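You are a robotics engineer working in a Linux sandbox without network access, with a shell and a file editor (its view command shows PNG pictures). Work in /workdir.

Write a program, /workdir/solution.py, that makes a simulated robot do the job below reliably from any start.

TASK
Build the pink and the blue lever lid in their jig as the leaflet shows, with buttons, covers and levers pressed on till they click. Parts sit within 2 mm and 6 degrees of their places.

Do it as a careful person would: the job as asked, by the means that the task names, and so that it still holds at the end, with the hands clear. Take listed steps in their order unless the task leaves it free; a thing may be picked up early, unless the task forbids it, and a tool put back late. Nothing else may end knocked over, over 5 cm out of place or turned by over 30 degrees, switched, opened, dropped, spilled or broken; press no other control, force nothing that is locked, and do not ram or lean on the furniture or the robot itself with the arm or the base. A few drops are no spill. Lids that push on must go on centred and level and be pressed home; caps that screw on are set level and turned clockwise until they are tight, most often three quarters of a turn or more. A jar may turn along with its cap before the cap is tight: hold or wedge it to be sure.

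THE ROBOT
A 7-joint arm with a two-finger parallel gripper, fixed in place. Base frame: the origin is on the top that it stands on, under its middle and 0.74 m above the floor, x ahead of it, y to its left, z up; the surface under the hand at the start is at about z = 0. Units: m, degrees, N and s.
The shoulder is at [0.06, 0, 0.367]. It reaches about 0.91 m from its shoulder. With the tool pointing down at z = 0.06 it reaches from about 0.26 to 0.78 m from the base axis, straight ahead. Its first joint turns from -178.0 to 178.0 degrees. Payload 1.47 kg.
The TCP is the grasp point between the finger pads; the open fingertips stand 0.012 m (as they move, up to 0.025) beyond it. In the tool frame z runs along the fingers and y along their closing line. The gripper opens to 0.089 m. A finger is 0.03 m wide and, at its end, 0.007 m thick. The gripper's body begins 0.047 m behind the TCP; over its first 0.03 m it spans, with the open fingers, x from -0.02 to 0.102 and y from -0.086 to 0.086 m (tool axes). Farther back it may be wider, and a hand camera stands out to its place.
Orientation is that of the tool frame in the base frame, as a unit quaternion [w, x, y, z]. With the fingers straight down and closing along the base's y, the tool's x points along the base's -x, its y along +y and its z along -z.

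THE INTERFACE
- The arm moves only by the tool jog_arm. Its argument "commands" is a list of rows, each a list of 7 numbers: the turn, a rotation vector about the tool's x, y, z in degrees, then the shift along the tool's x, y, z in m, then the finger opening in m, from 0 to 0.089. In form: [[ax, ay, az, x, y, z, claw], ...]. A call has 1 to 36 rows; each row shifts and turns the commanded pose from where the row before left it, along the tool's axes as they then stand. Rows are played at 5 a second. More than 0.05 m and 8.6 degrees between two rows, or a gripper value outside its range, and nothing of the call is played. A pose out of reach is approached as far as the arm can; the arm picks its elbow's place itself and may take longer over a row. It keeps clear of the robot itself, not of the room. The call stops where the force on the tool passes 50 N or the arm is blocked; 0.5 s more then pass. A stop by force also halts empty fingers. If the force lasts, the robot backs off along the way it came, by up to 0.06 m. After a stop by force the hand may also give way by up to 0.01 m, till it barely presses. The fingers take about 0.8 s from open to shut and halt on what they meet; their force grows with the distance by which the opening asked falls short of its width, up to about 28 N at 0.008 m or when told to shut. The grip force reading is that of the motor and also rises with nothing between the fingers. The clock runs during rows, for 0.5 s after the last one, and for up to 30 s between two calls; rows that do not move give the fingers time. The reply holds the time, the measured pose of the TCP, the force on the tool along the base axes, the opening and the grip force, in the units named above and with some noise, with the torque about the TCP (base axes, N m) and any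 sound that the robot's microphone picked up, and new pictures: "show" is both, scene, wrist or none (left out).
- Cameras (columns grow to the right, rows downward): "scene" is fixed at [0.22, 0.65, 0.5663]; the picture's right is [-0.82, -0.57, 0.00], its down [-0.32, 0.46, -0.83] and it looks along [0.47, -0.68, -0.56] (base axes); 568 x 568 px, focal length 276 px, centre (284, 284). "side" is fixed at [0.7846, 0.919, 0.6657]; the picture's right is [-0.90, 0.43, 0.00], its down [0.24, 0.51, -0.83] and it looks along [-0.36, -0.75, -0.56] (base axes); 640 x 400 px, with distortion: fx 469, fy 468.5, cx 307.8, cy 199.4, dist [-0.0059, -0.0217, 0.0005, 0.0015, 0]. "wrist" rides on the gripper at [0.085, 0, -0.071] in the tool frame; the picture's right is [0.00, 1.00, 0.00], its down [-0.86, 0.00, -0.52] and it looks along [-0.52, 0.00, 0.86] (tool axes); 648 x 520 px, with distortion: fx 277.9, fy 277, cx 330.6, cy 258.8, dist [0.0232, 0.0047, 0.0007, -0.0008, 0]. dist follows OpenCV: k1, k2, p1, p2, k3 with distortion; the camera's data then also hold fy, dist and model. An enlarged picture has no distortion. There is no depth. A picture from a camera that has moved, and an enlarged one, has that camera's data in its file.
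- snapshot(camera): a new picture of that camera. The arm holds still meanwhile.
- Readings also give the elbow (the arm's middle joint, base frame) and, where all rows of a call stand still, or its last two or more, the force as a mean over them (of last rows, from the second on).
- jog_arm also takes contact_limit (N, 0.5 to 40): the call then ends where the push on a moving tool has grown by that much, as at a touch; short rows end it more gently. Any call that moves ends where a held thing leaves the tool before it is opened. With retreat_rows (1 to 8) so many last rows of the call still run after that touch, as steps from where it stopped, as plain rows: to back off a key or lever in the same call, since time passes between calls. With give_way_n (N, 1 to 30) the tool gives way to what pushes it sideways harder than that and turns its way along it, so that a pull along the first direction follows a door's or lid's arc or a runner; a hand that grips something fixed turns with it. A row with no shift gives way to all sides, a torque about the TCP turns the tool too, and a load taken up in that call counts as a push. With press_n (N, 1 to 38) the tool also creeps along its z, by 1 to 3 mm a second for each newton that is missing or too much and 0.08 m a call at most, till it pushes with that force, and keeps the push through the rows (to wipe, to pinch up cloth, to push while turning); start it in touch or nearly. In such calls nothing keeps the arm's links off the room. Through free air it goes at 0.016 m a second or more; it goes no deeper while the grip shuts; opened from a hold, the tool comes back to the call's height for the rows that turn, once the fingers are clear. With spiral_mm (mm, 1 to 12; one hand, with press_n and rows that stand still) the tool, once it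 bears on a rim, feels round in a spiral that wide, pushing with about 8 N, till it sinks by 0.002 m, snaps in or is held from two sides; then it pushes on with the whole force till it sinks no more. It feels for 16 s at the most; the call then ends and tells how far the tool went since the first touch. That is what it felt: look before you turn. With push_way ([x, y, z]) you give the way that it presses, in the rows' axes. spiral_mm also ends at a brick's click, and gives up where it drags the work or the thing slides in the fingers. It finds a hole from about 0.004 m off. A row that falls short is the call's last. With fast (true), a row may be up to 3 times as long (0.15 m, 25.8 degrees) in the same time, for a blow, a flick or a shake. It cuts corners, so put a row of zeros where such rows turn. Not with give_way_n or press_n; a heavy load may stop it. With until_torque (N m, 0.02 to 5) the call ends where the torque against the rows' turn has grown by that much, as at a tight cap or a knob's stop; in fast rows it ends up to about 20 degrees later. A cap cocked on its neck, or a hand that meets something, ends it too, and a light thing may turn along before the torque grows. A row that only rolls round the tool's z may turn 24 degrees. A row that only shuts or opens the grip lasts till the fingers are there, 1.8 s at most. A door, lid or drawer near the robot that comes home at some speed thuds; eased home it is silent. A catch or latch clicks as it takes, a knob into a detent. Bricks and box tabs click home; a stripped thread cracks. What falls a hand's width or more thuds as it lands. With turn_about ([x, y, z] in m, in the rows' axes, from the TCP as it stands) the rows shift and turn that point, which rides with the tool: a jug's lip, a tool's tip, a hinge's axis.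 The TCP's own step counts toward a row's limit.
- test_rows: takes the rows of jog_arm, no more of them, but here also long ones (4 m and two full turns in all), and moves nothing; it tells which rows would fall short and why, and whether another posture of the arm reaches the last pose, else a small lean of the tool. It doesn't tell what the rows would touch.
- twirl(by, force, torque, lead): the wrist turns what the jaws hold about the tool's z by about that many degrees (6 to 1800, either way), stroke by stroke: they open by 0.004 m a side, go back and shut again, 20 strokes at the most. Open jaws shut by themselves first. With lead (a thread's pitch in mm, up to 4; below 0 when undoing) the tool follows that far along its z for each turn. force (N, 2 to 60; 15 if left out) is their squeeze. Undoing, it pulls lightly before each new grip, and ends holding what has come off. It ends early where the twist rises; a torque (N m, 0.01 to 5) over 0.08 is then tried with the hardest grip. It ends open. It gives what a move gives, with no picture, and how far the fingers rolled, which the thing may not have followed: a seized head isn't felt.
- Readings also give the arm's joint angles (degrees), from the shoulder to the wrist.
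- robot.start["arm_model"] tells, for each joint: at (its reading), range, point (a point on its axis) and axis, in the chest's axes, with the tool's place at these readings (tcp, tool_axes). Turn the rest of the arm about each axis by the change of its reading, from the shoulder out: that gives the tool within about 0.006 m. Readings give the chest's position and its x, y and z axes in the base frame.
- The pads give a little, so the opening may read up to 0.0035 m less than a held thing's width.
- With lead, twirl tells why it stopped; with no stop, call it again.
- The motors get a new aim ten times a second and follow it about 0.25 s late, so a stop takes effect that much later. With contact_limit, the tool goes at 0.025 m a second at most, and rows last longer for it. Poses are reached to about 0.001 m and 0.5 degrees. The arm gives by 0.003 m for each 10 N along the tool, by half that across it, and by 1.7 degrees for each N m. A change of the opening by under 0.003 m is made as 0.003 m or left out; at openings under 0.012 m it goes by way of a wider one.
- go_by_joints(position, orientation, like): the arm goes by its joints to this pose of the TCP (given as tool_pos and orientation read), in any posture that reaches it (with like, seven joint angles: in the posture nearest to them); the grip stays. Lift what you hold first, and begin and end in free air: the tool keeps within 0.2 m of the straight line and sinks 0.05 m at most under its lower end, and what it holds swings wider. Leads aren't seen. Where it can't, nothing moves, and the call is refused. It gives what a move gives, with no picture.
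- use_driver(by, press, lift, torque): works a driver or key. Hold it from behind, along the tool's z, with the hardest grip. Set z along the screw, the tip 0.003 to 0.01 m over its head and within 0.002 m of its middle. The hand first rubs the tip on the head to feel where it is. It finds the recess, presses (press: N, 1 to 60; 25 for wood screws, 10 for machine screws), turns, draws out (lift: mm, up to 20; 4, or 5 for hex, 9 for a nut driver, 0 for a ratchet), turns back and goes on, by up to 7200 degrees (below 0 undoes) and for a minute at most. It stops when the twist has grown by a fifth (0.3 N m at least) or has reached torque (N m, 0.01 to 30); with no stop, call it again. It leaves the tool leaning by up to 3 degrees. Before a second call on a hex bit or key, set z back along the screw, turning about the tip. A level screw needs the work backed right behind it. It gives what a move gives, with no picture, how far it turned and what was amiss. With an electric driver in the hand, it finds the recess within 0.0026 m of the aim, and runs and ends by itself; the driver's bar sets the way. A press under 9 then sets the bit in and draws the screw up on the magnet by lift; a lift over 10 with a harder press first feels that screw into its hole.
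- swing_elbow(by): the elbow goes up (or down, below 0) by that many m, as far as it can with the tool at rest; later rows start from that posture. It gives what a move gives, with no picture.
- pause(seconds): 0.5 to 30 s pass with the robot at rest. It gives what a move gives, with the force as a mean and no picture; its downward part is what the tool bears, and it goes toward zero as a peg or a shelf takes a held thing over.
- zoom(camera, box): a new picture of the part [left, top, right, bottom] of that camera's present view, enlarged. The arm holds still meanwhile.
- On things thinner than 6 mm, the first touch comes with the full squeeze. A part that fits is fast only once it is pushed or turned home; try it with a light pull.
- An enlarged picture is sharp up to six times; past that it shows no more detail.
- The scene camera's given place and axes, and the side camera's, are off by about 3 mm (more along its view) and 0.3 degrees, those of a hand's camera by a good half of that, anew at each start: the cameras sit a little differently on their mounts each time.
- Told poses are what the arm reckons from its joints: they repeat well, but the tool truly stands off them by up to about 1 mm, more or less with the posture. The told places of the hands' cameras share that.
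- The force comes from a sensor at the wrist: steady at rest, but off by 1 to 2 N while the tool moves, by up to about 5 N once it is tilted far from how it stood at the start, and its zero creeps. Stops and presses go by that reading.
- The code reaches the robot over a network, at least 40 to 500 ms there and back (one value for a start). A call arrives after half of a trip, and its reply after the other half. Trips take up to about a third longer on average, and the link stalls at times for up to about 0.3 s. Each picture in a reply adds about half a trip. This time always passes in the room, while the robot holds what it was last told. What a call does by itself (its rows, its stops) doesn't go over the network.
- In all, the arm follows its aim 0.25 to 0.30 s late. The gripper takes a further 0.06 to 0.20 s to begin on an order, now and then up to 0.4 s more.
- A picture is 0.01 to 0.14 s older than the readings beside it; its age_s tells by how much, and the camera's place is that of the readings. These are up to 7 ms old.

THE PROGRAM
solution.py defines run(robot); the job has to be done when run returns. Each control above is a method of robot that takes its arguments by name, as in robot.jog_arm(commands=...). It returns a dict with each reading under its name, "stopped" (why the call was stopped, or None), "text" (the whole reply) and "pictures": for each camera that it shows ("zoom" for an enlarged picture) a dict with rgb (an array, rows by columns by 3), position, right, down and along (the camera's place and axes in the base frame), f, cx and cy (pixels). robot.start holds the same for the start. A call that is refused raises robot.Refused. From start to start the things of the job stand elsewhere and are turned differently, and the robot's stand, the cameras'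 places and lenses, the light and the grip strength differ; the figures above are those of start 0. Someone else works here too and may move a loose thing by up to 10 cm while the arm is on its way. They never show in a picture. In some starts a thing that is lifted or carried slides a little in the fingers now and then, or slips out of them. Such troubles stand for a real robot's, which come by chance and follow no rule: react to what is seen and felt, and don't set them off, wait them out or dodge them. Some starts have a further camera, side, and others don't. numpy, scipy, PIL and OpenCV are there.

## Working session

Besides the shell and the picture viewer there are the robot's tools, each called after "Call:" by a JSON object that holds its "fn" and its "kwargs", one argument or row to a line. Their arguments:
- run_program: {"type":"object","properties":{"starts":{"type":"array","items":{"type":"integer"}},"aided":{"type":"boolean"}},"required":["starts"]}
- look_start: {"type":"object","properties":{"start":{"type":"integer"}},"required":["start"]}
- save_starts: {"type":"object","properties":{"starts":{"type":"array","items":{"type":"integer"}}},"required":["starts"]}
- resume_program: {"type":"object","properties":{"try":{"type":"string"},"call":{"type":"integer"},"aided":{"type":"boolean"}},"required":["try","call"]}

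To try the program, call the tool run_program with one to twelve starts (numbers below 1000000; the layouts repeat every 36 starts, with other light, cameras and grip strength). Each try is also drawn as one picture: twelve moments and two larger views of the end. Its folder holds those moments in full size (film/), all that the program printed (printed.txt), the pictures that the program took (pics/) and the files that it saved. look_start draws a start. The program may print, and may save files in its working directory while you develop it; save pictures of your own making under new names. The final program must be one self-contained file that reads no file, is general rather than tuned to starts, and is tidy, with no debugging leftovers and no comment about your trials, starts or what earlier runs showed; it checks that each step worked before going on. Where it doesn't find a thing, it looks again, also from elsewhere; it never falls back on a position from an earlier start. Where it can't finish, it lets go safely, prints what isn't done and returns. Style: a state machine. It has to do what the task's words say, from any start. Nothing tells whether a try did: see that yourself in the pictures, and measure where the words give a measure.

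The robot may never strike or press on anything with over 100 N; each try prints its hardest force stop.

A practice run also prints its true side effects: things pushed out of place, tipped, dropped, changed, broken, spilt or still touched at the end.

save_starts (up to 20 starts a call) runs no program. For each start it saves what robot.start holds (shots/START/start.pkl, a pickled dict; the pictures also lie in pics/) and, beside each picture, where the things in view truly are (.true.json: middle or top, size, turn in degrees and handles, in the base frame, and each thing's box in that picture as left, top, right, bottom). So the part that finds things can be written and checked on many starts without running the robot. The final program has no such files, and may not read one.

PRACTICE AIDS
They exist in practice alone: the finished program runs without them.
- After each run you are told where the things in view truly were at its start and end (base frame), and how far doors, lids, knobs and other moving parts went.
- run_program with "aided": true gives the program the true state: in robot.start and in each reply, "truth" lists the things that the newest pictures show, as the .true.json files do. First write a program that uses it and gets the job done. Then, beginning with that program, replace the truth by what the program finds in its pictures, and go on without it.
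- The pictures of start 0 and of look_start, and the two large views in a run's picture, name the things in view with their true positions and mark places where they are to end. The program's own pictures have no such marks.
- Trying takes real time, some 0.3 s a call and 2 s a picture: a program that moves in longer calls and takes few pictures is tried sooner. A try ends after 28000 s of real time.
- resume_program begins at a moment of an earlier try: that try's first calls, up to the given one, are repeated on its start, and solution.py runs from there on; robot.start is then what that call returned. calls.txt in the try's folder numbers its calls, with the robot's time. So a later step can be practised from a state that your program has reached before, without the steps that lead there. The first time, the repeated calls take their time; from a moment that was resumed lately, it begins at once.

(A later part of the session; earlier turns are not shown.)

```bash
cd /workdir/dev/src; cat a_geometry.py b_things.py
```

```text
"""Builds the pink and the blue lever lid in their jig.

Lengths are in millimetres and angles in degrees; poses are 4 x 4 matrices.
The program finds leaflet, jig and parts by fitting their shapes to pictures,
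and works through the leaflet's steps with the state machine in class Job.
"""
from collections import Counter, namedtuple
from dataclasses import dataclass, field
from functools import cached_property, lru_cache
from itertools import product

import cv2
import numpy as np
from scipy.spatial.transform import Rotation

# ---------------------------------------------------------------- geometry

X, Y, Z = np.eye(3)
SAME = np.eye(4)
inverse = np.linalg.inv
norm = np.linalg.norm


def frame(at=(0, 0, 0), turn=(0, 0, 0)):
    """The pose at a place, turned by a rotation vector."""
    pose = np.eye(4)
    pose[:3, :3] = cv2.Rodrigues(np.radians(np.array(turn, float)))[0]
    pose[:3, 3] = at
    return pose


def turned(axis, angle):
    return frame(turn=axis * angle)


def moved(pose, points):
    """The points, given in the axes of the pose, in the axes that the pose is given in."""
    return np.asarray(points) @ pose[:3, :3].T + pose[:3, 3]


def place_of(pose):
    return pose[..., :3, 3]


def turn_of(pose):
    return Rotation.from_matrix(pose[..., :3, :3]).as_rotvec(degrees=True)


def heading_of(vector):
    return np.degrees(np.arctan2(vector[..., 1], vector[..., 0]))


def tilt_of(pose):
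    return np.degrees(np.arccos(np.clip(pose[2, 2], -1, 1)))


def wrapped(angle):
    return (angle + 180) % 360 - 180


def unit(vectors):
    return vectors / np.maximum(norm(vectors, axis=-1, keepdims=True), 1e-9)


def swing(start, end):
    """The shortest turn that takes one direction to another, as a rotation vector."""
    axis = np.cross(start, end)
    return unit(axis) * np.degrees(np.arctan2(norm(axis), np.dot(start, end)))


def compass(angles):
    """Level unit vectors with these headings."""
    angles = np.radians(angles)
    return np.stack([np.cos(angles), np.sin(angles), np.zeros_like(angles)], -1)


def spaced(start, end, step):
    """Evenly spaced points between two ends, without the ends."""
    start, end = np.array(start, float), np.array(end, float)
    count = max(1, round(norm(end - start) / step))
    return start + np.outer((np.arange(count) + 0.5) / count, end - start)


def strokes(pairs, step):
    """Rows of (point, tangent) along straight lines."""
    rows = [np.empty((0, 6))]
    for start, end in pairs:
        points = spaced(start, end, step)
        rows.append(np.c_[points, np.tile(unit(np.subtract(end, start)), (len(points), 1))])
    return np.vstack(rows)


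# ------------------------------------------------------------------ shapes

class Round:
    """A cylinder, or with another radius at its top a cone, about an upright axis."""

    def __init__(self, radius, bottom, top, top_radius=None, x=0, cut=False):
        self.radii = (radius, top_radius or radius)
        self.heights = (bottom, top)
        self.axis = X * x
        self.cut = cut
        rim = compass(np.arange(0, 360, 15))
        self.corners = np.vstack([self.axis + rim * r + Z * z for r, z in zip(self.radii, self.heights)])

    def distance(self, points):
        z = points[..., 2]
        wall = np.hypot(points[..., 0] - self.axis[0], points[..., 1]) - np.interp(z, self.heights, self.radii)
        return np.maximum(wall, np.maximum(self.heights[0] - z, z - self.heights[1]))

    def edges(self, step):
        rows = []
        for radius, z in zip(self.radii, self.heights):
            angles = np.linspace(0, 360, max(16, round(2 * np.pi * radius / step)), endpoint=False)
            rows.append(np.c_[self.axis + compass(angles) * radius + Z * z, compass(angles + 90)])
        return np.vstack(rows)

    def limbs(self, eye, step):
        """The two lines along which the wall turns away from the eye."""
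        toward = eye - self.axis
        if self.cut or self.radii[0] != self.radii[1] or norm(toward[:2]) <= self.radii[0]:
            return strokes([], step)
        aside = np.degrees(np.arccos(self.radii[0] / norm(toward[:2])))
        feet = self.axis + compass(heading_of(toward) + np.array([aside, -aside])) * self.radii[0]
        return strokes([(foot + Z * self.heights[0], foot + Z * self.heights[1]) for foot in feet], step)


class Prism:
    """A convex anticlockwise outline between two heights, all of it set in a pose."""

    def __init__(self, outline, bottom, top, pose=SAME, cut=False):
        flat = np.c_[outline, np.zeros(len(outline))]
        self.corners = moved(pose, np.vstack([flat + Z * bottom, flat + Z * top]))
        outward = np.vstack([unit(np.cross(np.roll(flat, -1, 0) - flat, Z)), -Z, Z])
        self.normals = outward @ pose[:3, :3].T
        self.offsets = (self.corners @ self.normals.T).max(0)
        self.cut = cut

    def distance(self, points):
        return (points @ self.normals.T - self.offsets).max(-1)

    def edges(self, step):
        low, high = np.split(self.corners, 2)
        return strokes([*zip(low, np.roll(low, 1, 0)), *zip(high, np.roll(high, 1, 0)), *zip(low, high)], step)

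    def limbs(self, eye, step):
        return strokes([], step)


def box(x, y, z, cut=False):
    x, y = sorted(x), sorted(y)
    return Prism([(x[0], y[0]), (x[1], y[0]), (x[1], y[1]), (x[0], y[1])], *z, cut=cut)


class Shape:
    """Pieces that are added or cut away in their order, and marks: further lines to be seen."""

    def __init__(self, pieces, step=1.5, marks=None):
        self.pieces, self.step = pieces, step
        self.marks = strokes([], step) if marks is None else marks
        self.solids = [piece.corners for piece in pieces if not piece.cut]
        self.corners = np.vstack(self.solids)
        self.bounds = box(*zip(self.corners.min(0), self.corners.max(0)))
        self.middle = self.bounds.corners.mean(0)
        self.radius = norm(self.corners - self.middle, axis=1).max()

    def distance(self, points):
        """About how far the points are outside the shape; below zero inside."""
        result = np.full(points.shape[:-1], np.inf)
        for piece in self.pieces:
            distance = piece.distance(points)
            result = np.maximum(result, -distance) if piece.cut else np.minimum(result, distance)
        return result

    def filled(self, lines):
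        """The share of a small ring round each line's point that lies in the material."""
        first = unit(np.cross(lines[:, 3:], [0.31, 0.53, 0.79]))
        second = np.cross(lines[:, 3:], first)
        ring = 0.2 * compass(np.arange(0, 360, 12))
        points = lines[:, None, :3] + ring[:, :1] * first[:, None] + ring[:, 1:2] * second[:, None]
        return (self.distance(points) < 0).mean(1)

    @cached_property
    def edges(self):
        lines = np.vstack([piece.edges(self.step) for piece in self.pieces])
        lines = lines[np.unique(lines[:, :3].round(2) + 0.0, axis=0, return_index=True)[1]]
        share = self.filled(lines)
        creased = (abs(share - 0.5) > 0.08) & (abs(share - 0.5) < 0.45)
        return np.vstack([lines[creased], self.marks])

    def lines(self, eye):
        limbs = np.vstack([piece.limbs(eye, self.step) for piece in self.pieces])
        return np.vstack([self.edges, limbs[abs(self.filled(limbs) - 0.5) < 0.1]])

    def hides(self, points, eye):
        """Which of the points the shape hides from the eye (all in the shape's axes)."""
        rays = unit(eye - points)
        nearest = ((self.middle - points) * rays).sum(1)
        travelled = np.maximum(nearest - self.radius, 0.6)
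        hidden = np.zeros(len(points), bool)
        active = np.flatnonzero(norm(points + rays * nearest[:, None] - self.middle, axis=1) < self.radius)
        while len(active):
            distance = self.distance(points[active] + rays[active] * travelled[active, None])
            hidden[active] = distance < -0.12
            travelled[active] += np.maximum(distance, 0.5)
            active = active[~hidden[active] & (travelled[active] < nearest[active] + self.radius)]
        return hidden


def label_marks(x):
    corners = [(x - 25, 39, 12.2), (x + 25, 39, 12.2), (x + 25, 53, 12.2), (x - 25, 53, 12.2)]
    return strokes(zip(corners, np.roll(corners, 1, 0)), 3)


def nest_pieces(x):
    return [Round(36, 11, 26, x=x), Round(26.2, 20, 60, x=x, cut=True), Round(26.2, 24.5, 26, 27.7, x=x, cut=True),
            Round(18.2, 12, 60, x=x, cut=True), Round(18.2, 19, 20, 19.2, x=x, cut=True)]


JIG = Shape([box((-99, 99), (-44, 54), (0, 12)), box((-123, 123), (-12, 12), (0, 4)), *nest_pieces(55), *nest_pieces(-55)], 3,
            np.vstack([label_marks(55), label_marks(-55)]))

VALVE = Shape([Round(17.5, 0, 3.3), Round(3.5, 3.3, 45), Round(3.5, 45, 46, 2.5)])
SEAL = Shape([Round(17, 0, 3), Round(7, 3, 11), Round(3.9, 0, 11, cut=True)])
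STOPPER = Shape([Round(21.5, 0, 4, 25.5), Round(25.5, 4, 23), Round(25.5, 23, 24, 24.5), Round(22.4, 13.3, 60, cut=True),
                 Round(3.9, 0, 13.3, cut=True), Round(12.5, 0, 9, cut=True)], 2)
BUTTON = Shape([Round(7, 0, 10), Round(7, 10, 11, 2), Round(3.8, 0, 8, cut=True)], 1)
COVER = Shape([Round(30, 0, 26.8), Prism([(14.4, -7.6), (29, -7.6), (33.9, 0), (29, 7.6), (14.4, 7.6)], 18, 26.8),
               Round(30, 0, 18), box((-29, 14.4), (-7.6, 7.6), (18, 26.8), cut=True),
               box((-31, -28), (-7.6, 7.6), (18, 28), cut=True), Round(9, 15, 18, cut=True),
               Round(26, 0, 15, cut=True)], 2)
LEVER = Shape([box((-12.5, 33), (-7, 7), (0.4, 3.6)), box((29.2, 33), (-7, 7), (-5, 0.4)),
               Prism([(-12.5, -8.9), (-12.5, 8.9), (-28.4, 8.9), (-31.5, 7.6), (-32.8, 4.5), (-32.8, -4.5),
                      (-31.5, -7.6), (-28.4, -8.9)], 0.7, 8.5)])
SPRING = Shape([Round(6.15, 0, 16.5), Round(5, 0, 16.5, cut=True)], 0.8)
REST = Shape([box((-24.7, 24.7), (-15.5, 15.5), (0, 4)), box((-24.7, 24.7), (-4.7, 4.7), (4, 17.5))], 2)
LEAFLET = Shape([Prism([(-56, 264), (92, 0), (95, 0), (-54, 266)], -210, 210, frame(turn=np.full(3, 120 / np.sqrt(3)))),
                 box((-210, 210), (-97, 93), (0, 2))], 10)
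WALLS = Shape([box((-900, 900), (-300, -105), (0, 1200)), box((-900, -650), (-105, 1200), (0, 1200)),
               box((650, 900), (-105, 1200), (0, 1200))])
BENCH = box((-620, 620), (-85, 660), (-10, 10))
TABLE = Shape([box((-1500, 1500), (-1500, 1500), (-100, 0))])
POLE = Shape([Round(32, 100, 1000)], 10)
STAND = Shape([box((-145, 145), (-130, 205), (75, 100)), Round(80, 0, 75), Round(63, 100, 290, x=60),
               Round(100, 290, 440, x=60)], 10)


@dataclass(eq=False)
class Kind:
    """A kind of thing: its colours, and the turns from upright in which it can lie on the bench."""
    name: str
    shape: Shape
    colours: tuple
    lies: tuple = ((0, 0, 0),)
    is_round: bool = True


KINDS = {kind.name: kind for kind in (
    Kind("valve", VALVE, ("pale",), ((0, 0, 0), (0, 108, 0))),
    Kind("seal", SEAL, ("orange",), ((0, 0, 0), (0, 180, 0))),
    Kind("stopper", STOPPER, ("pink", "blue"), ((0, 0, 0), (0, 90, 0), (0, 180, 0))),
    Kind("spring", SPRING, ("wire",), ((0, 0, 0), (0, 90, 0))),
    Kind("button", BUTTON, ("red",), ((0, 0, 0), (0, 90, 0), (0, 180, 0))),
    Kind("cover", COVER, ("pink", "blue"), ((0, 0, 0), (90, 0, 0), (0, 180, 0)), False),
    Kind("lever", LEVER, ("pale",), ((0, -5, 0), (90, 0, 0), (-90, 0, 0), (180, 0, 0)), False),
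    Kind("rest", REST, ("black",), is_round=False))}
JIG_KIND = Kind("jig", JIG, ("grey",), is_round=False)


@dataclass(eq=False)
class Thing:
    """Something in the room. The margin is the distance to keep from it, the weight how well it was seen."""
    name: str
    shape: Shape
    pose: np.ndarray
    margin: float = 1.5
    colour: str = ""
    weight: float = 0
    tints: list = field(default_factory=list)

    @property
    def middle(self):
        return moved(self.pose, self.shape.middle)

    @property
    def corners(self):
        return moved(self.pose, self.shape.corners)

    def stands_over(self, point):
        footprint = cv2.convexHull(np.float32(self.corners[:, :2]))
        return cv2.pointPolygonTest(footprint, (float(point[0]), float(point[1])), True) > -3


def fingertip(gap):
    """How far the fingertips stand beyond the TCP at this opening."""
    return 12 + 55 * (np.sqrt(1 - (0.6448 - (89 - gap) / 110) ** 2) - 0.7644)


def hand_boxes(gap):
    """The hand as ranges of x, y and z in the tool's axes: first the two blades, then the rest."""
    half, tip = gap / 2, fingertip(gap)
    fingers = [((-x, x), sorted((side * (half + inner), side * (half + outer))), (tip - back, tip - front))
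               for x, inner, outer, front, back in ((15, 0, 7, 0, 42), (9, 7, 12.5, 14, 42), (15, 3, 17, 42, 56),
                                                    (16, 3, 27, 56, 70))
               for side in (1, -1)]
    reach = 50 + 0.41 * gap
    return fingers + [((-21, 21), (-reach, reach), (-80, -47)), ((-38, 38), (-55, 55), (-150, -80)),
                      ((62, 104), (-22, 22), (-102, -52)), ((38, 80), (-15, 15), (-150, -95)),
                      ((-78, -38), (-28, 28), (-155, -85))]


@lru_cache(None)
def hand_shape(gap):
    return Shape([box(*ranges) for ranges in hand_boxes(gap)[:9]], 5)


@lru_cache(None)
def hand_balls(gap):
    """Rows of (x, y, z, radius) that cover the hand's surface."""
    rows = []
    for number, ranges in enumerate(hand_boxes(gap)):
        step, radius = (5, 0) if number < 4 else (9, 1.5) if number < 8 else (18, 4)
        grid = np.array(list(product(*(np.linspace(a, b, int(np.ceil((b - a) / step)) + 1) for a, b in ranges))))
        skin = grid[box(*ranges).distance(grid) > -0.01]
        rows.append(np.c_[skin, np.full(len(skin), radius)])
    return np.vstack(rows)
```

```bash
cd /workdir/dev/src; cat c_vision.py d_arm.py
```

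```text
# ---------------------------------------------------------------- pictures

CUBE = np.array(list(product((-1, 1), repeat=3)))


def painted(outlines, size):
    mask = np.zeros(tuple(size[::-1]), np.uint8)
    for outline in outlines:
        cv2.fillConvexPoly(mask, np.int32(outline.clip(-2e4, 2e4) * 8), 1, shift=3)
    return mask


def disc(radius):
    return cv2.getStructuringElement(cv2.MORPH_ELLIPSE, (2 * round(min(radius, 20)) + 1,) * 2)


class View:
    """A picture, freed of distortion, with its camera's pose and the screens that hide parts of it."""

    def __init__(self, picture, pose=None, screens=()):
        self.rgb = np.ascontiguousarray(picture["rgb"], np.uint8)
        self.size = np.array(self.rgb.shape[1::-1])
        self.focal = picture["f"]
        self.centre = np.array([picture["cx"], picture["cy"]]) - 0.5
        if "dist" in picture:
            ideal = np.array([[self.focal, 0, self.centre[0]], [0, self.focal, self.centre[1]], [0, 0, 1]])
            lens = ideal * np.diag([0, picture["fy"] / self.focal - 1, 0]) + ideal
            self.rgb = cv2.undistort(self.rgb, lens, np.array(picture["dist"]), None, ideal)
        if pose is None:
            axes = np.column_stack([picture["right"], picture["down"], picture["along"]])
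            pose = frame(np.array(picture["position"]) * 1000, Rotation.from_matrix(axes).as_rotvec(degrees=True))
        self.pose = pose
        self.screens = list(screens)

    @property
    def eye(self):
        return place_of(self.pose)

    def project(self, points):
        local = (np.asarray(points) - self.eye) @ self.pose[:3, :3]
        return self.centre + self.focal * local[..., :2] / np.maximum(local[..., 2:], 1)

    def on_level(self, pixels, height):
        """Where the rays through the pixels meet a level plane."""
        flat = (np.asarray(pixels) - self.centre) / self.focal
        rays = np.concatenate([flat, np.ones_like(flat[..., :1])], -1) @ self.pose[:3, :3].T
        return self.eye + rays * (height - self.eye[2]) / np.minimum(rays[..., 2:], -0.05)

    def scale(self, points):
        """Pixels to the millimetre at the points."""
        return self.focal / np.maximum((np.asarray(points) - self.eye) @ self.pose[:3, 2], 1)

    @property
    def bench_scale(self):
        return self.scale(self.on_level(self.size / 2, 0))

    def frames(self, points):
        pixels = self.project(points)
        return ((pixels > 3) & (pixels < self.size - 4)).all(-1)

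    def shows(self, points, screens=()):
        """Which points lie in the picture and behind none of the screens."""
        shown = self.frames(points)
        for screen in [*self.screens, *screens]:
            back = inverse(screen.pose)
            shown[shown] = ~screen.shape.hides(moved(back, points[shown]), moved(back, self.eye))
        return shown

    @cached_property
    def slopes(self):
        """The colours' slopes along the rows and along the columns, in units of the picture's grain."""
        smooth = cv2.GaussianBlur(self.rgb.astype(np.float32), (0, 0), 1.0)
        across, down = (cv2.Sobel(smooth, -1, *order, scale=1 / 8) for order in ((1, 0), (0, 1)))
        grain = 1.0 + 1.5 * np.median(norm(across[::4, ::4], axis=-1))
        return across / grain, down / grain

    @cached_property
    def tones(self):
        """Each pixel's redness, brightness and blueness, as logarithms."""
        red, green, blue = np.log(cv2.GaussianBlur(self.rgb.astype(np.float32), (0, 0), 1) + 10).transpose(2, 0, 1)
        return np.dstack([red - green, green, blue - green])

    @cached_property
    def contrasts(self):
        """How each pixel's tones differ from those of the green bench top round it."""
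        red, _, blue = self.tones.transpose(2, 0, 1)
        top = cv2.erode(np.uint8((red < -0.22) & (red + blue < -0.18)), np.ones((7, 7)))
        sums = cv2.resize(np.dstack([self.tones, np.ones_like(red)]) * top[..., None], None, fx=0.125, fy=0.125,
                          interpolation=cv2.INTER_AREA)
        sums = cv2.GaussianBlur(sums, (0, 0), 2.5) + 0.01 * cv2.GaussianBlur(sums, (0, 0), 12) + 1e-5 * sums.mean((0, 1))
        return self.tones - cv2.resize(sums[..., :3] / (sums[..., 3:] + 1e-12), tuple(self.size))

    @cached_property
    def covered(self):
        """How surely each pixel shows something else than the bench top, from 0 to 1."""
        red, bright, blue = self.contrasts.transpose(2, 0, 1)
        return np.clip((red + 0.8 * blue.clip(0) + 0.3 * (bright - 0.15).clip(0)) / 0.16 - 0.5, 0, 1)

    @cached_property
    def colours(self):
        """For each colour's name the pixels that may have it. Glare turns any colour white."""
        red, _, blue = self.tones.transpose(2, 0, 1)
        bright = self.contrasts[..., 1]
        plain = (red > -0.13) & (red < 0.18) & (abs(blue) < 0.18)
        glare = 0.7 * (plain & (bright > 0.5))
        glints = cv2.dilate(cv2.morphologyEx(bright, cv2.MORPH_TOPHAT, disc(2 * self.bench_scale)), disc(2 * self.bench_scale))
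        return {"pale": plain * np.clip(1 + 2 * bright, 0, 1), "black": plain * np.clip(-8 * bright, 0, 1),
                "grey": 1.0 * (red < 0.18), "wire": (red < 0.18) * np.clip(8 * glints - 0.6, 0, 1),
                "orange": 1.0 * ((red > 0.2) & (blue < -0.15)),
                "red": np.maximum((red > 0.35) & (blue > -0.22), 0.5 * (red > 0.12)),
                "pink": np.maximum((red > 0.1) & (red < 0.75) & (blue > -0.15), glare),
                "blue": np.maximum((red < -0.03) & (blue - red > 0.12), glare)}

    def outlines(self, shape, pose, grow=0):
        """Convex polygons that make up the silhouette of the shape, grown by so much."""
        steps = grow * CUBE if grow else np.zeros((1, 3))
        return [cv2.convexHull(np.float32(self.project(moved(pose, solid[:, None] + steps)).reshape(-1, 2)))[:, 0]
                for solid in shape.solids]

    def silhouette(self, things, grow=0):
        """The pixels that the things cover, each grown by so many times its margin."""
        return painted([outline for thing in things for outline in
                        self.outlines(thing.shape, thing.pose, grow * thing.margin)], self.size) > 0

    def edges_near(self, pixels, normals, reach):
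        """Offsets and weights of the four clearest edges that cross each pixel's normal within reach."""
        steps = np.arange(-np.ceil(reach) - 1, np.ceil(reach) + 1.1, 0.7)
        spots = (pixels[:, None] + normals[:, None] * steps[:, None]).astype(np.float32)
        across, down = (cv2.remap(slope, spots, None, cv2.INTER_LINEAR) for slope in self.slopes)
        nx, ny = normals.astype(np.float32).T[:, :, None, None]
        strength = norm(across * nx + down * ny, axis=-1)
        aligned = np.maximum(strength - 1.2 * norm(down * nx - across * ny, axis=-1), 0)[:, 1:-1]
        before, here, after = strength[:, :-2], strength[:, 1:-1], strength[:, 2:]
        weights = ((here > before) & (here >= after)) * aligned ** 2 / (aligned ** 2 + 1 + 2 * aligned)
        offsets = steps[1:-1] + 0.35 * (before - after) / np.minimum(before - 2 * here + after, -1e-6)
        best = np.argsort(-weights, axis=1)[:, :4]
        return np.take_along_axis(offsets, best, 1).clip(-999, 999), np.take_along_axis(weights, best, 1)


Fit = namedtuple("Fit", "pose support seen")


def sight_lines(view, shape, pose, screens):
    """The shape's visible edge points and, for each, the normal in the picture."""
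    lines = shape.lines(moved(inverse(pose), view.eye))
    points, tangents = moved(pose, lines[:, :3]), lines[:, 3:] @ pose[:3, :3].T
    along = view.project(points + 0.1 * tangents) - view.project(points)
    keep = view.shows(points, [Thing("", shape, pose), *screens]) & (norm(along, axis=1) > 0.03 * view.scale(points))
    return points[keep], unit(along[keep]) @ [[0, 1], [-1, 0]]


def fit(shape, pose, views, spread, screens=(), axes=SAME, pivot=None, mount_spread=(0,) * 6):
    """Moves a shape till its edges lie on those in the views.

    The spread says how far off the pose may be: three shifts along the axes, and three turns about
    them through the pivot. With a mount_spread the views' common camera mount is corrected as well.
    The support is the share of the visible edges that were found.
    """
    spreads = np.array([*spread, *mount_spread], float)
    free = spreads > 0
    pivot = shape.middle if pivot is None else pivot
    basis = axes[:3, :3]
    total = np.zeros(free.sum())
    random = np.random.default_rng(0)
    support = seen = 0
    for scatter, starts in ((1, 60), (0.4, 20), (0.1, 1), (0.03, 1)):
        origin = moved(pose, pivot)
        gathered = []
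        for view in views:
            points, normals = sight_lines(view, shape, pose, screens)
            if len(points) < 5:
                continue
            pixels, scale = view.project(points), view.scale(points)
            slant = -((pixels - view.centre) * normals).sum(1) / view.focal
            pull = np.c_[normals, slant] @ view.pose[:3, :3].T
            effect = np.c_[pull @ basis, np.radians(np.cross(points - origin, pull)) @ basis,
                           -pull @ view.pose[:3, :3], -np.radians(np.cross(points - view.eye, pull)) @ view.pose[:3, :3]]
            effect = effect[:, free] * spreads[free]
            blur = max(0.2, 0.8 / np.median(scale))
            reach = 2.2 * scatter * np.percentile(norm(effect, axis=1), 90) + 4 * blur
            offsets, weights = view.edges_near(pixels, normals, reach * np.median(scale))
            gathered.append((effect, offsets / scale[:, None], weights, np.full(len(points), blur)))
        if not gathered:
            return Fit(pose, 0, 0)
        effect, offsets, weights, blur = (np.concatenate(column) for column in zip(*gathered))
        tries = scatter * random.normal(size=(starts, len(total))) * (np.arange(starts) > 0)[:, None]
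        step, support = settle(effect, offsets, weights, blur, tries, total, scatter)
        seen = len(effect) * shape.step
        total += step
        change = np.zeros(12)
        change[free] = step * spreads[free]
        pose = frame(origin + basis @ change[:3], basis @ change[3:6]) @ frame(-origin) @ pose
        for view in views:
            view.pose = view.pose @ frame(change[6:9], change[9:])
    return Fit(pose, support, seen)


def settle(effect, offsets, weights, blur, tries, total, scatter):
    """Lets each try slide onto the nearest edges; gives the best one and its support."""
    count = effect.shape[1]
    worth = min(0.25, 60 / len(effect))
    products = (effect[:, :, None] * effect[:, None]).reshape(len(effect), -1)
    wide = 0.4 * scatter * np.percentile(norm(effect, axis=1), 75)
    for share in (1, 0.7, 0.5, 0.3, 0.15, 0, 0, 0):
        width = blur + share * wide
        misses = offsets - (tries @ effect.T)[..., None]
        pulls = weights * np.exp(-0.5 * (misses / width[:, None]) ** 2)
        held = pulls.sum(-1)
        trust = worth * np.minimum(held, 1) / width ** 2
        miss = (pulls * misses).sum(-1) / (held + 1e-9)
        stiffness = (trust @ products).reshape(-1, count, count) + np.eye(count)
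        tries = tries + np.linalg.solve(stiffness, ((trust * miss) @ effect - total - tries)[..., None])[..., 0]
    found = pulls.max(-1)
    best = np.argmax(worth * found.sum(1) - 0.25 * ((total + tries) ** 2).sum(1))
    return tries[best], found[best].mean()


# --------------------------------------------------------------------- arm

PIVOT = 60 * X
SHOULDER = PIVOT + 367 * Z
WRIST = -247 * Z  # in the tool's axes
OPEN = 89


def polar(pose):
    """A hand pose as azimuth, radius, height, two leans and spin; at no spin the camera is outermost."""
    offset = place_of(pose) - PIVOT
    local = turned(Z, -heading_of(offset)) @ pose
    lean = swing(-Z, local[:3, 2])
    spin = heading_of((frame(turn=-lean) @ local)[:3, 0])
    return np.array([heading_of(offset), norm(offset[:2]), offset[2], lean[0], lean[1], spin])


def spin_of(pose):
    """The spin of a hand whose closing line is level."""
    return wrapped(heading_of(pose[:3, 1]) + 90 - heading_of(place_of(pose) - PIVOT))


def from_polar(azimuth, radius, height, roll, pitch, spin):
    return (frame(PIVOT + compass(azimuth) * radius + Z * height, Z * azimuth) @ frame(turn=(roll, pitch, 0))
            @ turned(Z, spin) @ turned(X, 180))


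def sweep(start, goal, step=36):
    """The poses of an arc round the robot, close enough together for rows of a move."""
    first, last = polar(start), polar(goal)
    change = last - first
    length = norm([np.radians(change[0]) * max(first[1], last[1]), change[1], change[2]])
    angle = abs(change[0] + change[5]) + norm(change[3:5]) + abs(change[0]) * np.radians(norm(last[3:5]) + norm(change[3:5]))
    count = int(max(1, np.ceil(length / step), np.ceil(angle / 8)))
    return [from_polar(*first + change * (k + 1) / count) for k in range(count)]


def line(start, goal, step=36):
    """The poses of a straight move."""
    change = inverse(start) @ goal
    shift, turn = place_of(change), turn_of(change)
    count = int(max(1, np.ceil(norm(shift) / step), np.ceil(norm(turn) / 8)))
    return [start @ frame(shift * (k + 1) / count, turn * (k + 1) / count) for k in range(count)]


def between(first, last):
    """The postures of a straight move by the joints, with both ends."""
    return list(np.linspace(first, last, 2 + int((abs(last - first) * [4, 4, 3, 3, 2, 2, 1]).max() / 8)))


def raised(pose, by):
    return frame(Z * by) @ pose


def backed(pose, by):
    return pose @ frame(-Z * by)


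def agree(first, second, shift, turn):
    change = inverse(first) @ second
    return norm(place_of(change)) < shift and norm(turn_of(change)) < turn


class Chain:
    """The arm's joints, from the model that the robot gives of itself."""

    def __init__(self, start, tool):
        model, chest = start["arm_model"], np.array(start["chest axes"])
        self.zero, self.tool = np.array(model["at"]), tool
        self.low, self.high = np.array(model["range"]).T + [[6], [-6]]
        self.low[3] = 36  # short of the stretched elbow
        self.points = (np.array(model["point"]) @ chest + start["chest position"]) * 1000
        self.axes = unit(np.array(model["axis"]) @ chest)

    def forward(self, joints):
        """The tool's pose, and each joint's place and axis."""
        pose, points, axes = SAME, [], []
        for point, axis, angle in zip(self.points, self.axes, joints - self.zero):
            points.append(moved(pose, point))
            axes.append(pose[:3, :3] @ axis)
            step = turned(axis, angle)
            step[:3, 3] = point - step[:3, :3] @ point
            pose = pose @ step
        return pose @ self.tool, np.array(points), np.array(axes)

    def solve(self, goal, joints, rounds=6, ease=np.ones(7)):
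        """The posture near this one that reaches the goal within the joints' ranges, or None."""
        for _ in range(rounds):
            pose, points, axes = self.forward(joints)
            twist = cv2.Rodrigues(goal[:3, :3] @ pose[:3, :3].T)[0].ravel()
            error = np.r_[place_of(goal) - place_of(pose), 200 * twist]
            if norm(error) < 0.5:
                return joints if (joints > self.low).all() and (joints < self.high).all() else None
            effect = np.c_[np.cross(axes, place_of(pose) - points), 200 * axes].T * ease
            step = ease * np.degrees(effect.T @ np.linalg.solve(effect @ effect.T + 30 * np.eye(6), error))
            joints = joints + step / max(1, abs(step).max() / 20)
        return None

    def plain(self, goal):
        """The posture for a goal that keeps the elbow upright, or None."""
        azimuth, radius, *_, spin = polar(goal)
        guess = np.array([azimuth, radius / 10 - 15, 0, 200 - radius / 5, 0, radius / 12, -spin])
        return self.solve(goal, guess, 25, np.array([1, 1, 0.3, 1, 1, 1, 1]))

    def follow(self, poses, joints):
        """The postures in which the arm would pass the poses, or None."""
        postures = []
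        for pose in poses:
            joints = self.solve(pose, joints)
            if joints is None:
                return None
            postures.append(joints)
        return postures

    def balls(self, joints):
        """Rows of (x, y, z, radius) that cover the arm from the upper arm to the wrist."""
        tool, points, axes = self.forward(joints)
        wrist = moved(tool, WRIST)
        links = ((points[1], points[2], 60), (points[3], points[5], 66), (points[5], wrist, 58),
                 (wrist, moved(tool, -160 * Z), 48), (points[3] - 45 * axes[3], points[3] + 45 * axes[3], 58))
        return np.vstack([np.c_[np.linspace(a, b, 6), np.full(6, radius)] for a, b, radius in links])


class Arm:
    """The robot's controls in millimetres. The aim is the pose that the robot was last told."""

    def __init__(self, robot):
        self.robot = robot
        self.clicks = 0
        self.read(robot.start)
        self.aim, self.claw = self.pose, min(self.gap, OPEN)
        self.chain = Chain(robot.start, self.pose)

    def read(self, reply):
        turn = Rotation.from_quat(np.roll(reply["orientation"], -1)).as_rotvec(degrees=True)
        self.pose = frame(np.array(reply["tool_pos"]) * 1000, turn)
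        self.joints = np.array(reply["joint angles"], float)
        self.gap = reply["finger_gap"] * 1000
        self.force = np.array(reply.get("mean force", reply["wrist_force"]), float)
        self.stopped = reply["stopped"]
        self.clicks += any(sound in str(reply.get("heard", "")) for sound in ("snap", "click"))
        trace(self, reply)  #dbg

    def play(self, poses, claw=None, **options):
        """Goes through the poses; False if the robot stopped on the way."""
        self.claw = self.claw if claw is None else claw
        for first in range(0, len(poses), 36):
            path = [self.aim, *poses[first:first + 36]]
            steps = [inverse(a) @ b for a, b in zip(path, path[1:])]
            rows = [[*turn_of(step).tolist(), *(place_of(step) / 1000).tolist(), self.claw / 1000] for step in steps]
            self.read(self.robot.jog_arm(commands=rows, **options))
            self.aim = path[-1]
            if self.stopped:
                self.aim = self.pose.copy()
                if "contact_limit" in options:
                    way = unit(place_of(path[-1]) - place_of(path[0]))
                    self.aim = frame(way * (way @ (place_of(self.pose) - place_of(path[0])))) @ path[0]
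                return False
        return True

    def go(self, goal, step=36, **options):
        """A straight move through free air, after which aim and pose have to agree."""
        arrived = self.play(line(self.aim, goal, step), **options)
        self.trim()
        return arrived

    def trim(self):
        """Draws the aim toward the pose, so that small errors in keeping track of it die away."""
        error = inverse(self.aim) @ self.pose
        share = 1 if norm(place_of(error)) > 2.5 else 0.12
        self.aim = self.aim @ frame(share * place_of(error), share * turn_of(error))

    def feel(self, goal, limit, step=3):
        """A slow straight move that ends at a touch; True if it touched."""
        return not self.play(line(self.aim, goal, step), contact_limit=limit)

    def centre(self, goal, within):
        """Overdrives the aim sideways till the hand, whose joints stick a little, stands over the goal."""
        for _ in range(4):
            error = place_of(goal - self.pose) * (1, 1, 0)
            if norm(error) > within:
                self.play([frame(0.7 * error) @ self.aim])

    def grip(self, claw):
        self.play([self.aim], claw)

    def rest(self):
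        self.read(self.robot.pause(seconds=0.5))

    def take_posture(self, joints):
        """Goes straight by the joints; where the robot declines that, the hand takes the same way by rows."""
        goal = self.chain.forward(joints)[0]
        turn = np.roll(Rotation.from_matrix(goal[:3, :3]).as_quat(), 1)
        try:
            self.read(self.robot.go_by_joints(position=(place_of(goal) / 1000).tolist(), orientation=turn.tolist(),
                                              like=joints.tolist()))
        except self.robot.Refused:
            note('REFUSED', joints)  #dbg
            stops = [self.aim, *(self.chain.forward(posture)[0] for posture in between(self.joints, joints)[1:])]
            return self.play([pose for a, b in zip(stops, stops[1:]) for pose in line(a, b)])
        self.aim = self.pose if self.stopped else goal
        return not self.stopped
```

```bash
cd /workdir/dev/src; cat e_finding.py f_moving.py g_scouting.py
```

```text
# ----------------------------------------------------------------- finding

def find_leaflet(views):
    """Tries every place and heading for a sheet that is brighter than what lies round it."""
    up = unit(np.array([0, -149, 266]))
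    corners = [Y * 95 + X * x + up * s for x, s in ((-210, 0), (210, 0), (210, 305), (-210, 305))]
    border = strokes(zip(corners, np.roll(corners, -1, 0)), 50)
    outward = 16 * np.cross(border[:, 3:], np.cross(X, up))
    grid = np.array(list(product(range(-300, 900, 20), range(-800, 800, 20), [0])))
    places = grid[abs(norm(grid - PIVOT, axis=1) - 580) < 280]
    headings = np.arange(0, 360, 5)
    scores = np.zeros((len(headings), len(places)))
    for view in views:
        bright = cv2.blur(cv2.morphologyEx(view.rgb.min(-1), cv2.MORPH_CLOSE, np.ones((3, 3))), (3, 3)) / np.float32(80)
        for row, heading in zip(scores, headings):
            facing = (view.eye - places) @ compass(heading + 90) > 0
            probes = places[facing, None] + moved(turned(Z, heading), border[:, :3] + [outward, -outward])[:, None]
            if facing.any():
                outer, inner = (cv2.remap(bright, view.project(side).astype(np.float32), None, cv2.INTER_LINEAR,
                                          borderValue=np.nan) for side in probes)
                row[facing] += np.nan_to_num(np.clip(inner - outer, -1, 1)).mean(1)
    row, column = np.unravel_index(scores.argmax(), scores.shape)
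    away = (PIVOT - places[column]) @ compass(headings[row] + 90) < 0
    pose = frame(places[column], Z * (headings[row] + 180 * away))
    return fit(LEAFLET, pose, views, (12, 12, 0, 0, 0, 3))


def lying(shape, turn, heading, place):
    """The pose in which the shape, turned so, lies on the bench with its middle over the place."""
    pose = turned(Z, heading) @ frame(turn=turn)
    return frame([*(place - moved(pose, shape.middle))[:2], -moved(pose, shape.corners)[:, 2].min()]) @ pose


Match = namedtuple("Match", "pose area share shown")


class Patch:
    """The part of a view round one spot that is not bench top, at about a pixel to the millimetre."""

    def __init__(self, view, spot, clear, size):
        self.view = view
        rows, columns = np.nonzero(spot)
        self.place = view.on_level(np.array([columns.mean(), rows.mean()]), 8)
        self.zoom = min(1, 1.3 / view.scale(self.place), 200 / size / view.scale(self.place))
        self.unit = self.zoom * view.scale(self.place)
        rim = size * view.scale(self.place)
        self.corner = np.array([columns.min(), rows.min()]) - rim
        self.size = np.int32((np.array([np.ptp(columns), np.ptp(rows)]) + 2 * rim) * self.zoom)
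        self.clear, self.spot = self.cut(clear), self.cut(spot)
        self.covered = self.cut(view.covered) * self.clear

    def cut(self, picture):
        shift = np.c_[np.eye(2), -self.corner] * self.zoom
        return cv2.warpAffine(cv2.blur(np.float32(picture), (round(1 / self.zoom),) * 2), shift, tuple(self.size))

    def evidence(self, colour):
        """Above zero where a pixel speaks for a thing of this colour, below where it speaks against one."""
        return self.covered * (1.2 * self.cut(self.view.colours[colour]) + 0.8) - self.clear

    def match(self, shape, pose, evidence, slide=True):
        """The pose slid to where its silhouette gathers most evidence."""
        outlines = [(outline - self.corner) * self.zoom for outline in self.view.outlines(shape, pose)]
        low, high = np.floor(np.vstack(outlines).min(0)), np.ceil(np.vstack(outlines).max(0))
        if (high - low >= self.size - 1).any():
            return Match(pose, 0, 0, 0)
        mask = np.float32(painted([outline - low for outline in outlines], np.int32(high - low + 1)))
        sums = cv2.matchTemplate(evidence, mask, cv2.TM_CCORR)
        if slide:
            sums *= cv2.matchTemplate(self.spot, mask, cv2.TM_CCORR) > 0.3 * min(mask.sum(), self.spot.sum())
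            x, y = cv2.minMaxLoc(sums)[3]
            middle = moved(pose, shape.middle)
            pose = frame(self.view.on_level(self.view.project(middle) + ((x, y) - low) / self.zoom, middle[2]) - middle) @ pose
        else:
            x, y = np.int32(low.clip(0, np.array(sums.shape[::-1]) - 1))
        shown = (self.clear[y:y + mask.shape[0], x:x + mask.shape[1]] * mask).sum() / mask.sum()
        return Match(pose, sums[y, x] / self.unit ** 2, sums[y, x] / mask.sum() / max(shown, 0.5), shown)

    def guesses(self, kind):
        """For each way in which a kind can lie: its colour, the evidence for it and its matches, the best first."""
        colour = max(kind.colours, key=lambda name: (self.evidence(name) * self.spot).sum())
        evidence = self.evidence(colour)
        if (evidence.clip(0) * self.spot).sum() < 0.12 * (kind.shape.radius * self.unit) ** 2:
            return
        for turn in kind.lies:
            level = max(np.abs(turn)) in (0, 180)
            count = 1 if kind.is_round and level else 12 if kind.shape.radius < 12 else 36 if kind.name != "jig" else 72
            matches = [self.match(kind.shape, lying(kind.shape, turn, heading, self.place), evidence)
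                       for heading in np.arange(count) * 360 / count]
            yield colour, evidence, sorted(matches, key=lambda match: -match.area)


def support_of(shape, pose, view, screens, blur):
    """The share of the shape's visible edges that have an edge of the picture within the blur."""
    points, normals = sight_lines(view, shape, pose, screens)
    if len(points) < 5:
        return 0
    scale = view.scale(points)
    offsets, weights = view.edges_near(view.project(points), normals, 3 * blur * np.median(scale))
    return (weights * np.exp(-0.5 * (offsets / scale[:, None] / blur) ** 2)).max(1).mean()


def explain(patch, kinds, screens):
    """The thing that accounts best for the patch, or None."""
    view, ranked = patch.view, [(0, None)]
    guesses = [(kind, *guess) for kind in kinds for guess in patch.guesses(kind)]
    most = max([matches[0].area for *_, matches in guesses if matches[0].share > 0.3], default=0)
    for kind, colour, evidence, matches in guesses:
        least = max(0.75 * most, 0.8 * matches[0].area, 1)
        poses = [match.pose for match in matches if match.area > least and match.share > 0.3]
        poses.sort(key=lambda pose: -support_of(kind.shape, pose, view, screens, 1.2))
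        for pose in poses[:1 if kind.is_round else 3]:
            turn = 0 if len(matches) == 1 else 8 if kind.shape.radius < 100 else 3
            loose = kind.name == "lever"
            found = fit(kind.shape, pose, [view], (1.5, 1.5, 5 * loose, 2 * loose, 6 * loose, turn), screens,
                        axes=turned(Z, heading_of(pose[:3, 0])))
            match = patch.match(kind.shape, found.pose, evidence, slide=False)
            if match.share > 0.35 and found.support > 0.15:
                weight = min(view.scale(patch.place), 4) * match.shown ** 3
                merit = match.area / most + found.support + 0.12 * (tilt_of(found.pose) < 40)
                ranked.append((merit, Thing(kind.name, kind.shape, found.pose, colour=colour, weight=weight)))
                ranked[-1][1].info = (round(match.area), round(float(match.share), 2), round(float(match.shown), 2), round(float(found.support), 2))  #dbg
    return max(ranked, key=lambda pair: pair[0])[1]


def bench_pixels(view, screens, bench):
    """The pixels that look at the bench top past the screens."""
    pixels = np.stack(np.meshgrid(*map(np.arange, view.size)), -1)
    on_bench = BENCH.distance(moved(inverse(bench), view.on_level(pixels, 0))) < 0
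    hidden = cv2.dilate(np.uint8(view.silhouette([*view.screens, *screens], 1.5)), disc(1.5 * view.bench_scale))
    return on_bench & (hidden == 0)


def sightings(view, kinds, screens, clear):
    """The things of these kinds that lie in the clear pixels, and the places of doubtful spots."""
    scale = view.bench_scale
    left = cv2.morphologyEx(np.uint8((view.covered > 0.5) & clear), cv2.MORPH_CLOSE, disc(scale))
    radii = [kind.shape.radius for kind in kinds]
    things, doubts = [], []
    while True:
        left = cv2.morphologyEx(left, cv2.MORPH_OPEN, disc(1.3 * scale))
        count, labels, stats, _ = cv2.connectedComponentsWithStats(left)
        if count < 2 or stats[1:, 4].max() < (0.8 * min(radii) * scale) ** 2:
            return things, doubts
        spot = labels == 1 + stats[1:, 4].argmax()
        patch = Patch(view, spot, clear, 1.5 * max(radii))
        thing = explain(patch, kinds, [*screens, *things])
        taken = view.silhouette([thing], 1) if thing else spot
        if not (taken & spot).any():
            thing, taken = None, spot
        if thing and view.frames(thing.corners).mean() > 0.9:
            things.append(thing)
        else:
            doubts.append(thing.middle if thing else patch.place)
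        clear = clear & ~taken
        left[taken] = 0


def label_contrast(jig, views):
    """By how much the label at the jig's +x is redder than the other one."""
    lines = [moved(jig, spaced((x - 23, 46, 12), (x + 23, 46, 12), 2)) for x in (55, -55)]
    pink, blue = (np.median([cv2.remap(view.tones[..., 0], np.float32([view.project(line)]), None, cv2.INTER_LINEAR)
                             for view in views]) for line in lines)
    return pink - blue


def tint_of(view, thing):
    """How bright and creamy a pale thing looks against the bench."""
    _, bright, blue = np.median(view.contrasts[view.silhouette([thing])], 0)
    return bright - 10 * blue
# ------------------------------------------------------------------ moving

class Trouble(Exception):
    """A step did not go as it should."""


class NoWay(Trouble):
    """There is no free way to a pose; nothing has moved."""


class Room:
    """The things that are known to be there: those that stay, and those that lie loose on the bench."""

    def __init__(self):
        self.table = Thing("table", TABLE, SAME, 0)
        self.stand = Thing("stand", STAND, SAME, 4)
        self.fixed = [self.table, self.stand, Thing("pole", POLE, frame((-100, 163, 0)), 5)]
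        self.loose = []

    def named(self, name):
        return [thing for thing in self.loose if thing.name == name]

    def screens(self, *but):
        return [thing for thing in self.fixed if thing not in but and thing.name not in ("table", "walls")]

    def clearance(self, balls, but=()):
        """How far the balls are from the things, beyond their margins; 40 at most."""
        points, radii = balls[:, :3], balls[:, 3]
        middle = points.mean(0)
        reach = (norm(points - middle, axis=1) + radii).max()
        least = 40
        for thing in self.fixed + self.loose:
            limit = thing.shape.radius + thing.margin + least
            if thing not in but and norm(thing.middle - middle) < limit + reach:
                local = moved(inverse(thing.pose), points)
                near = thing.shape.bounds.distance(local) - radii < thing.margin + least
                if near.any():
                    least = min(least, (thing.shape.distance(local[near]) - radii[near]).min() - thing.margin)
        return least


class Pilot:
    """Plans and makes the moves that keep clear of the room. The load is a thing whose pose is that in the hand."""
    CRUISE = 12
    TOP = 330

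    def __init__(self, arm, room):
        self.arm, self.room = arm, room
        self.load = None

    def hand_clearance(self, pose, gap, but=(), load=None):
        balls = hand_balls(round(gap))
        if load:
            balls = np.vstack([balls, np.c_[load.corners, np.zeros(len(load.shape.corners))]])
        return self.room.clearance(np.c_[moved(pose, balls[:, :3]), balls[:, 3]], but)

    def arm_clearance(self, joints):
        return self.room.clearance(self.arm.chain.balls(joints), [self.room.stand])

    def reaches(self, *poses):
        postures = (self.arm.chain.plain(pose) for pose in poses)
        return all(joints is not None and abs(joints[6]) < 162 and self.arm_clearance(joints) > 3 for joints in postures)

    def passable(self, postures, gap):
        """Whether the way is free; toward its ends the hand may come closer than while cruising."""
        poses = [self.arm.chain.forward(joints)[0] for joints in postures]
        gone = np.r_[0, np.cumsum(norm(np.diff(place_of(np.array(poses)), axis=0), axis=1))]
        first, last = (self.hand_clearance(pose, gap, load=self.load) - 1.5 for pose in (poses[0], poses[-1]))
        needs = np.minimum(self.CRUISE, np.minimum(first + 0.1 * gone, last + 0.1 * (gone[-1] - gone)))
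        least = min(0, self.arm_clearance(postures[0]) - 3)
        return (all(self.hand_clearance(pose, gap, load=self.load) >= need for pose, need in zip(poses, needs))
                and all(self.arm_clearance(joints) >= least for joints in postures))

    def route(self, goal, gap):
        """The lowest way to the goal, as poses that lead up, postures that lead across and poses that lead down."""
        chain, aim = self.arm.chain, self.arm.aim
        ends = polar(aim), polar(goal)
        if (abs(ends[1] - ends[0]) < [10, 120, 120, 20, 20, 45]).all():
            postures = chain.follow([aim, *line(aim, goal, 12)], self.arm.joints)
            if postures and self.passable(postures, gap):
                return line(aim, goal), [], []
        level = max(ends[0][2], ends[1][2], 75)
        heights = [*sorted({min(level + rise, max(level, self.TOP)) for rise in (0, 30, 70, 130, 330)}), 150]
        for height, (near, far), upright in product(heights, ((0, 999), (300, 580), (390, 400), (280, 290)), (False, True)):
            first, last = (from_polar(azimuth, np.clip(radius, near, far), height, *np.array(lean) * (not upright), spin)
                           for azimuth, radius, _, *lean, spin in ends)
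            up = chain.follow([aim, *sweep(aim, first, 18)], self.arm.joints)
            posture = chain.plain(last) if up else None
            down = posture is not None and chain.follow(sweep(last, goal, 18), posture)
            if down and self.passable(up + between(up[-1], posture) + down, gap):
                across = np.linspace(up[-1], posture, 2 + int(abs(posture - up[-1])[0] / 70))[1:]
                return sweep(aim, first), across, sweep(last, goal)
        raise NoWay("there is no free way for the arm")

    def travel(self, goal, claw=None):
        """Goes to the goal, with the fingers at this opening."""
        arm = self.arm
        up, across, down = self.route(goal, max(arm.gap, claw or 0))
        up = [] if claw in (None, arm.claw) and agree(arm.aim, up[-1], 1, 1) else up
        arrived = arm.play(up, claw) and all(arm.take_posture(joints) for joints in across)
        if not (arrived and (agree(arm.aim, goal, 1, 1) or arm.play(down))):
            raise Trouble(f"the arm {arm.stopped}")
        arm.trim()


class Eye:
    """The hand's camera."""

    def __init__(self, robot, arm):
        self.robot, self.arm = robot, arm
        self.plain = View(robot.start["pictures"]["wrist"])
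        self.mount = inverse(arm.pose) @ self.plain.pose

    def preview(self, pose):
        """The plain view's geometry with the hand in this pose."""
        self.plain.pose = pose @ self.mount
        return self.plain

    def take(self, window):
        """An enlarged picture of the window, taken at rest."""
        self.arm.rest()
        picture = self.robot.zoom(camera="wrist", box=[int(side) for side in window])["pictures"]["zoom"]
        hand = Thing("hand", hand_shape(round(self.arm.gap)), self.arm.pose)
        view = View(picture, self.arm.pose @ self.mount, [hand])
        keep(view, self.arm)  #dbg
        return view

    def look(self, points):
        """A picture that just holds the points."""
        plain = self.preview(self.arm.pose)
        pixels = plain.project(points.reshape(-1, 3))
        size = plain.size * np.clip((np.ptp(pixels, axis=0) / plain.size).max(), 1 / 6, 0.98)
        corner = np.clip((pixels.min(0) + pixels.max(0) - size) / 2, 1, plain.size - size - 1)
        return self.take([*corner, *(corner + size)])

    def look_round(self, place, radius):
        return self.look(place + radius * compass(np.arange(0, 360, 30)))
# ---------------------------------------------------------------- scouting

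Outlook = namedtuple("Outlook", "pose window shown")


class Scout:
    """Looks over the bench and keeps the room's list of loose things up to date."""
    WINDOWS = {300: (168, 20, 492, 280), 210: (116, 2, 544, 345)}  # by the hand's height

    def __init__(self, pilot, eye, leaflet):
        self.pilot, self.room, self.eye, self.leaflet = pilot, pilot.room, eye, leaflet
        self.kinds = [JIG_KIND]
        grid = moved(leaflet.pose, np.array(list(product(range(-570, 571, 30), range(-70, 621, 30), [0]))))
        free = (LEAFLET.distance(moved(inverse(leaflet.pose), grid)) > 12) & (STAND.distance(grid + 85 * Z) > 0)
        self.spots = grid[free & (norm(grid - PIVOT, axis=1) < 850)]
        self.outlooks = list(self.find_outlooks())

    def find_outlooks(self):
        azimuths = heading_of(self.spots.mean(0) - PIVOT) + np.arange(-105, 106, 15)
        for azimuth, radius, height, spin in product(azimuths, (230, 300, 380, 470, 560, 650), self.WINDOWS,
                                                     (0, -80, 80, -150, 150)):
            pose, window = from_polar(azimuth, radius, height, 0, 0, spin), self.WINDOWS[height]
            view = self.eye.preview(pose)
            pixels = view.project(self.spots)
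            shown = ((pixels > np.add(window[:2], 14)) & (pixels < (window[2] - 14, min(window[3] - 14, 290)))).all(1)
            if shown.any() and self.pilot.hand_clearance(pose, OPEN) > 12:
                shown[shown] = view.shows(self.spots[shown] + 4 * Z, self.room.screens())
                yield Outlook(pose, window, shown)

    def search(self, found, focus=None):
        """Looks from one outlook after another till found() holds. Without a focus it first covers the whole bench."""
        weights = np.ones(len(self.spots))
        if focus is not None:
            weights = 0.03 + np.exp(-norm((self.spots - focus)[:, :2], axis=1) / 90)
        outlooks, pictures = list(self.outlooks), 0
        while outlooks and pictures < 36:
            here = polar(self.pilot.arm.aim)
            efforts = 1 + abs(np.array([polar(outlook.pose) for outlook in outlooks]) - here) @ [0.01, 0, 0, 0, 0, 0.001]
            gains = np.array([weights[outlook.shown].sum() for outlook in outlooks])
            if found() and (focus is not None or gains.max() < 25):
                return
            outlook = outlooks.pop((gains / efforts).argmax())
            try:
                if not self.pilot.reaches(outlook.pose):
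                    continue
                self.pilot.travel(outlook.pose, OPEN)
            except NoWay:
                continue
            pictures += 1
            _, doubts = self.register(self.eye.take(outlook.window))
            weights[outlook.shown] *= 0.02
            for doubt in doubts[:3]:
                if not found() and not any(thing.stands_over(doubt) for thing in self.room.loose):
                    self.register(self.eye.look_round(doubt, 40 + max(kind.shape.radius for kind in self.kinds)))
        if not found():
            raise Trouble("not everything could be found")

    def register(self, view):
        """Takes in what the view shows; gives the things seen and the doubtful places."""
        found = fit(LEAFLET, self.leaflet.pose, [view], (4, 4, 0, 0, 0, 0.8), self.room.screens(self.leaflet))
        if found.seen * view.bench_scale > 500 and found.support > 0.5:
            self.leaflet.pose, self.leaflet.margin = found.pose, 2
        screens = self.room.screens()
        clear = bench_pixels(view, screens, self.leaflet.pose)
        things, doubts = sightings(view, self.kinds, screens, clear)
        known = [old for old in self.room.loose if not self.is_gone(old, view, clear)]
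        fresh = []
        for thing in things:
            same = [old for old in known if (old.name == "rest") == (thing.name == "rest")
                    and (old.stands_over(thing.middle) or thing.stands_over(old.middle))]
            if thing.name == "lever":
                thing.tints = [tint_of(view, thing), *(tint for old in same for tint in old.tints)]
            if all(thing.weight > 0.7 * old.weight for old in same):
                known = [old for old in known if old not in same]
                fresh.append(thing)
        self.room.loose = known + fresh
        note('  seen', *(f'{t.name} {t.colour} {show(t.pose)} {t.info} w{t.weight:.1f}{"" if t in fresh else " (old)"};' for t in things), 'doubts', *(d[:2].round() for d in doubts))  #dbg
        return things, doubts

    def examine(self, part):
        """The part as a close look from here shows it, or None."""
        self.room.loose.remove(part)
        view = self.eye.look_round(part.middle, part.shape.radius + 38)
        things = [thing for thing in self.register(view)[0] if thing in self.room.loose
                  and (thing.name, thing.colour) == (part.name, part.colour)]
        found = min(things, key=lambda thing: norm(thing.middle - part.middle), default=None)
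        if found and found.name == "lever":
            self.look_again(found, view)
        return found

    def look_again(self, part, view):
        """Settles a part's height and tilt with a second view from the side."""
        start = self.pilot.arm.aim
        poses = [backed(start, back) @ frame(Y * side) for back in (10, 40) for side in (70, -70, 45, -45)]
        pose = next((pose for pose in poses if self.pilot.hand_clearance(pose, self.pilot.arm.gap) > 10
                     and self.pilot.reaches(pose)), None)
        if pose is None:
            return
        self.pilot.travel(pose)
        views = [view, self.eye.look_round(part.middle, part.shape.radius + 25)]
        ray = view.eye - part.middle
        fits = [fit(part.shape, frame(ray / ray[2] * (height - part.middle[2])) @ part.pose, views, (3, 3, 3, 6, 8, 3),
                    self.room.screens(), axes=turned(Z, heading_of(part.pose[:3, 0]))) for height in (5, 11, 18)]
        note('  stereo', *(f'{show(f.pose)} {f.support:.2f};' for f in fits))  #dbg
        part.pose = max(fits, key=lambda found: found.support).pose
        self.pilot.travel(start)

    @staticmethod
    def is_gone(thing, view, clear):
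        """Whether the view shows bare bench where the thing was."""
        if not view.frames(thing.corners).all():
            return False
        pixels = view.silhouette([thing])
        return clear[pixels].mean() > 0.7 and view.covered[pixels & clear].mean() < 0.15
```

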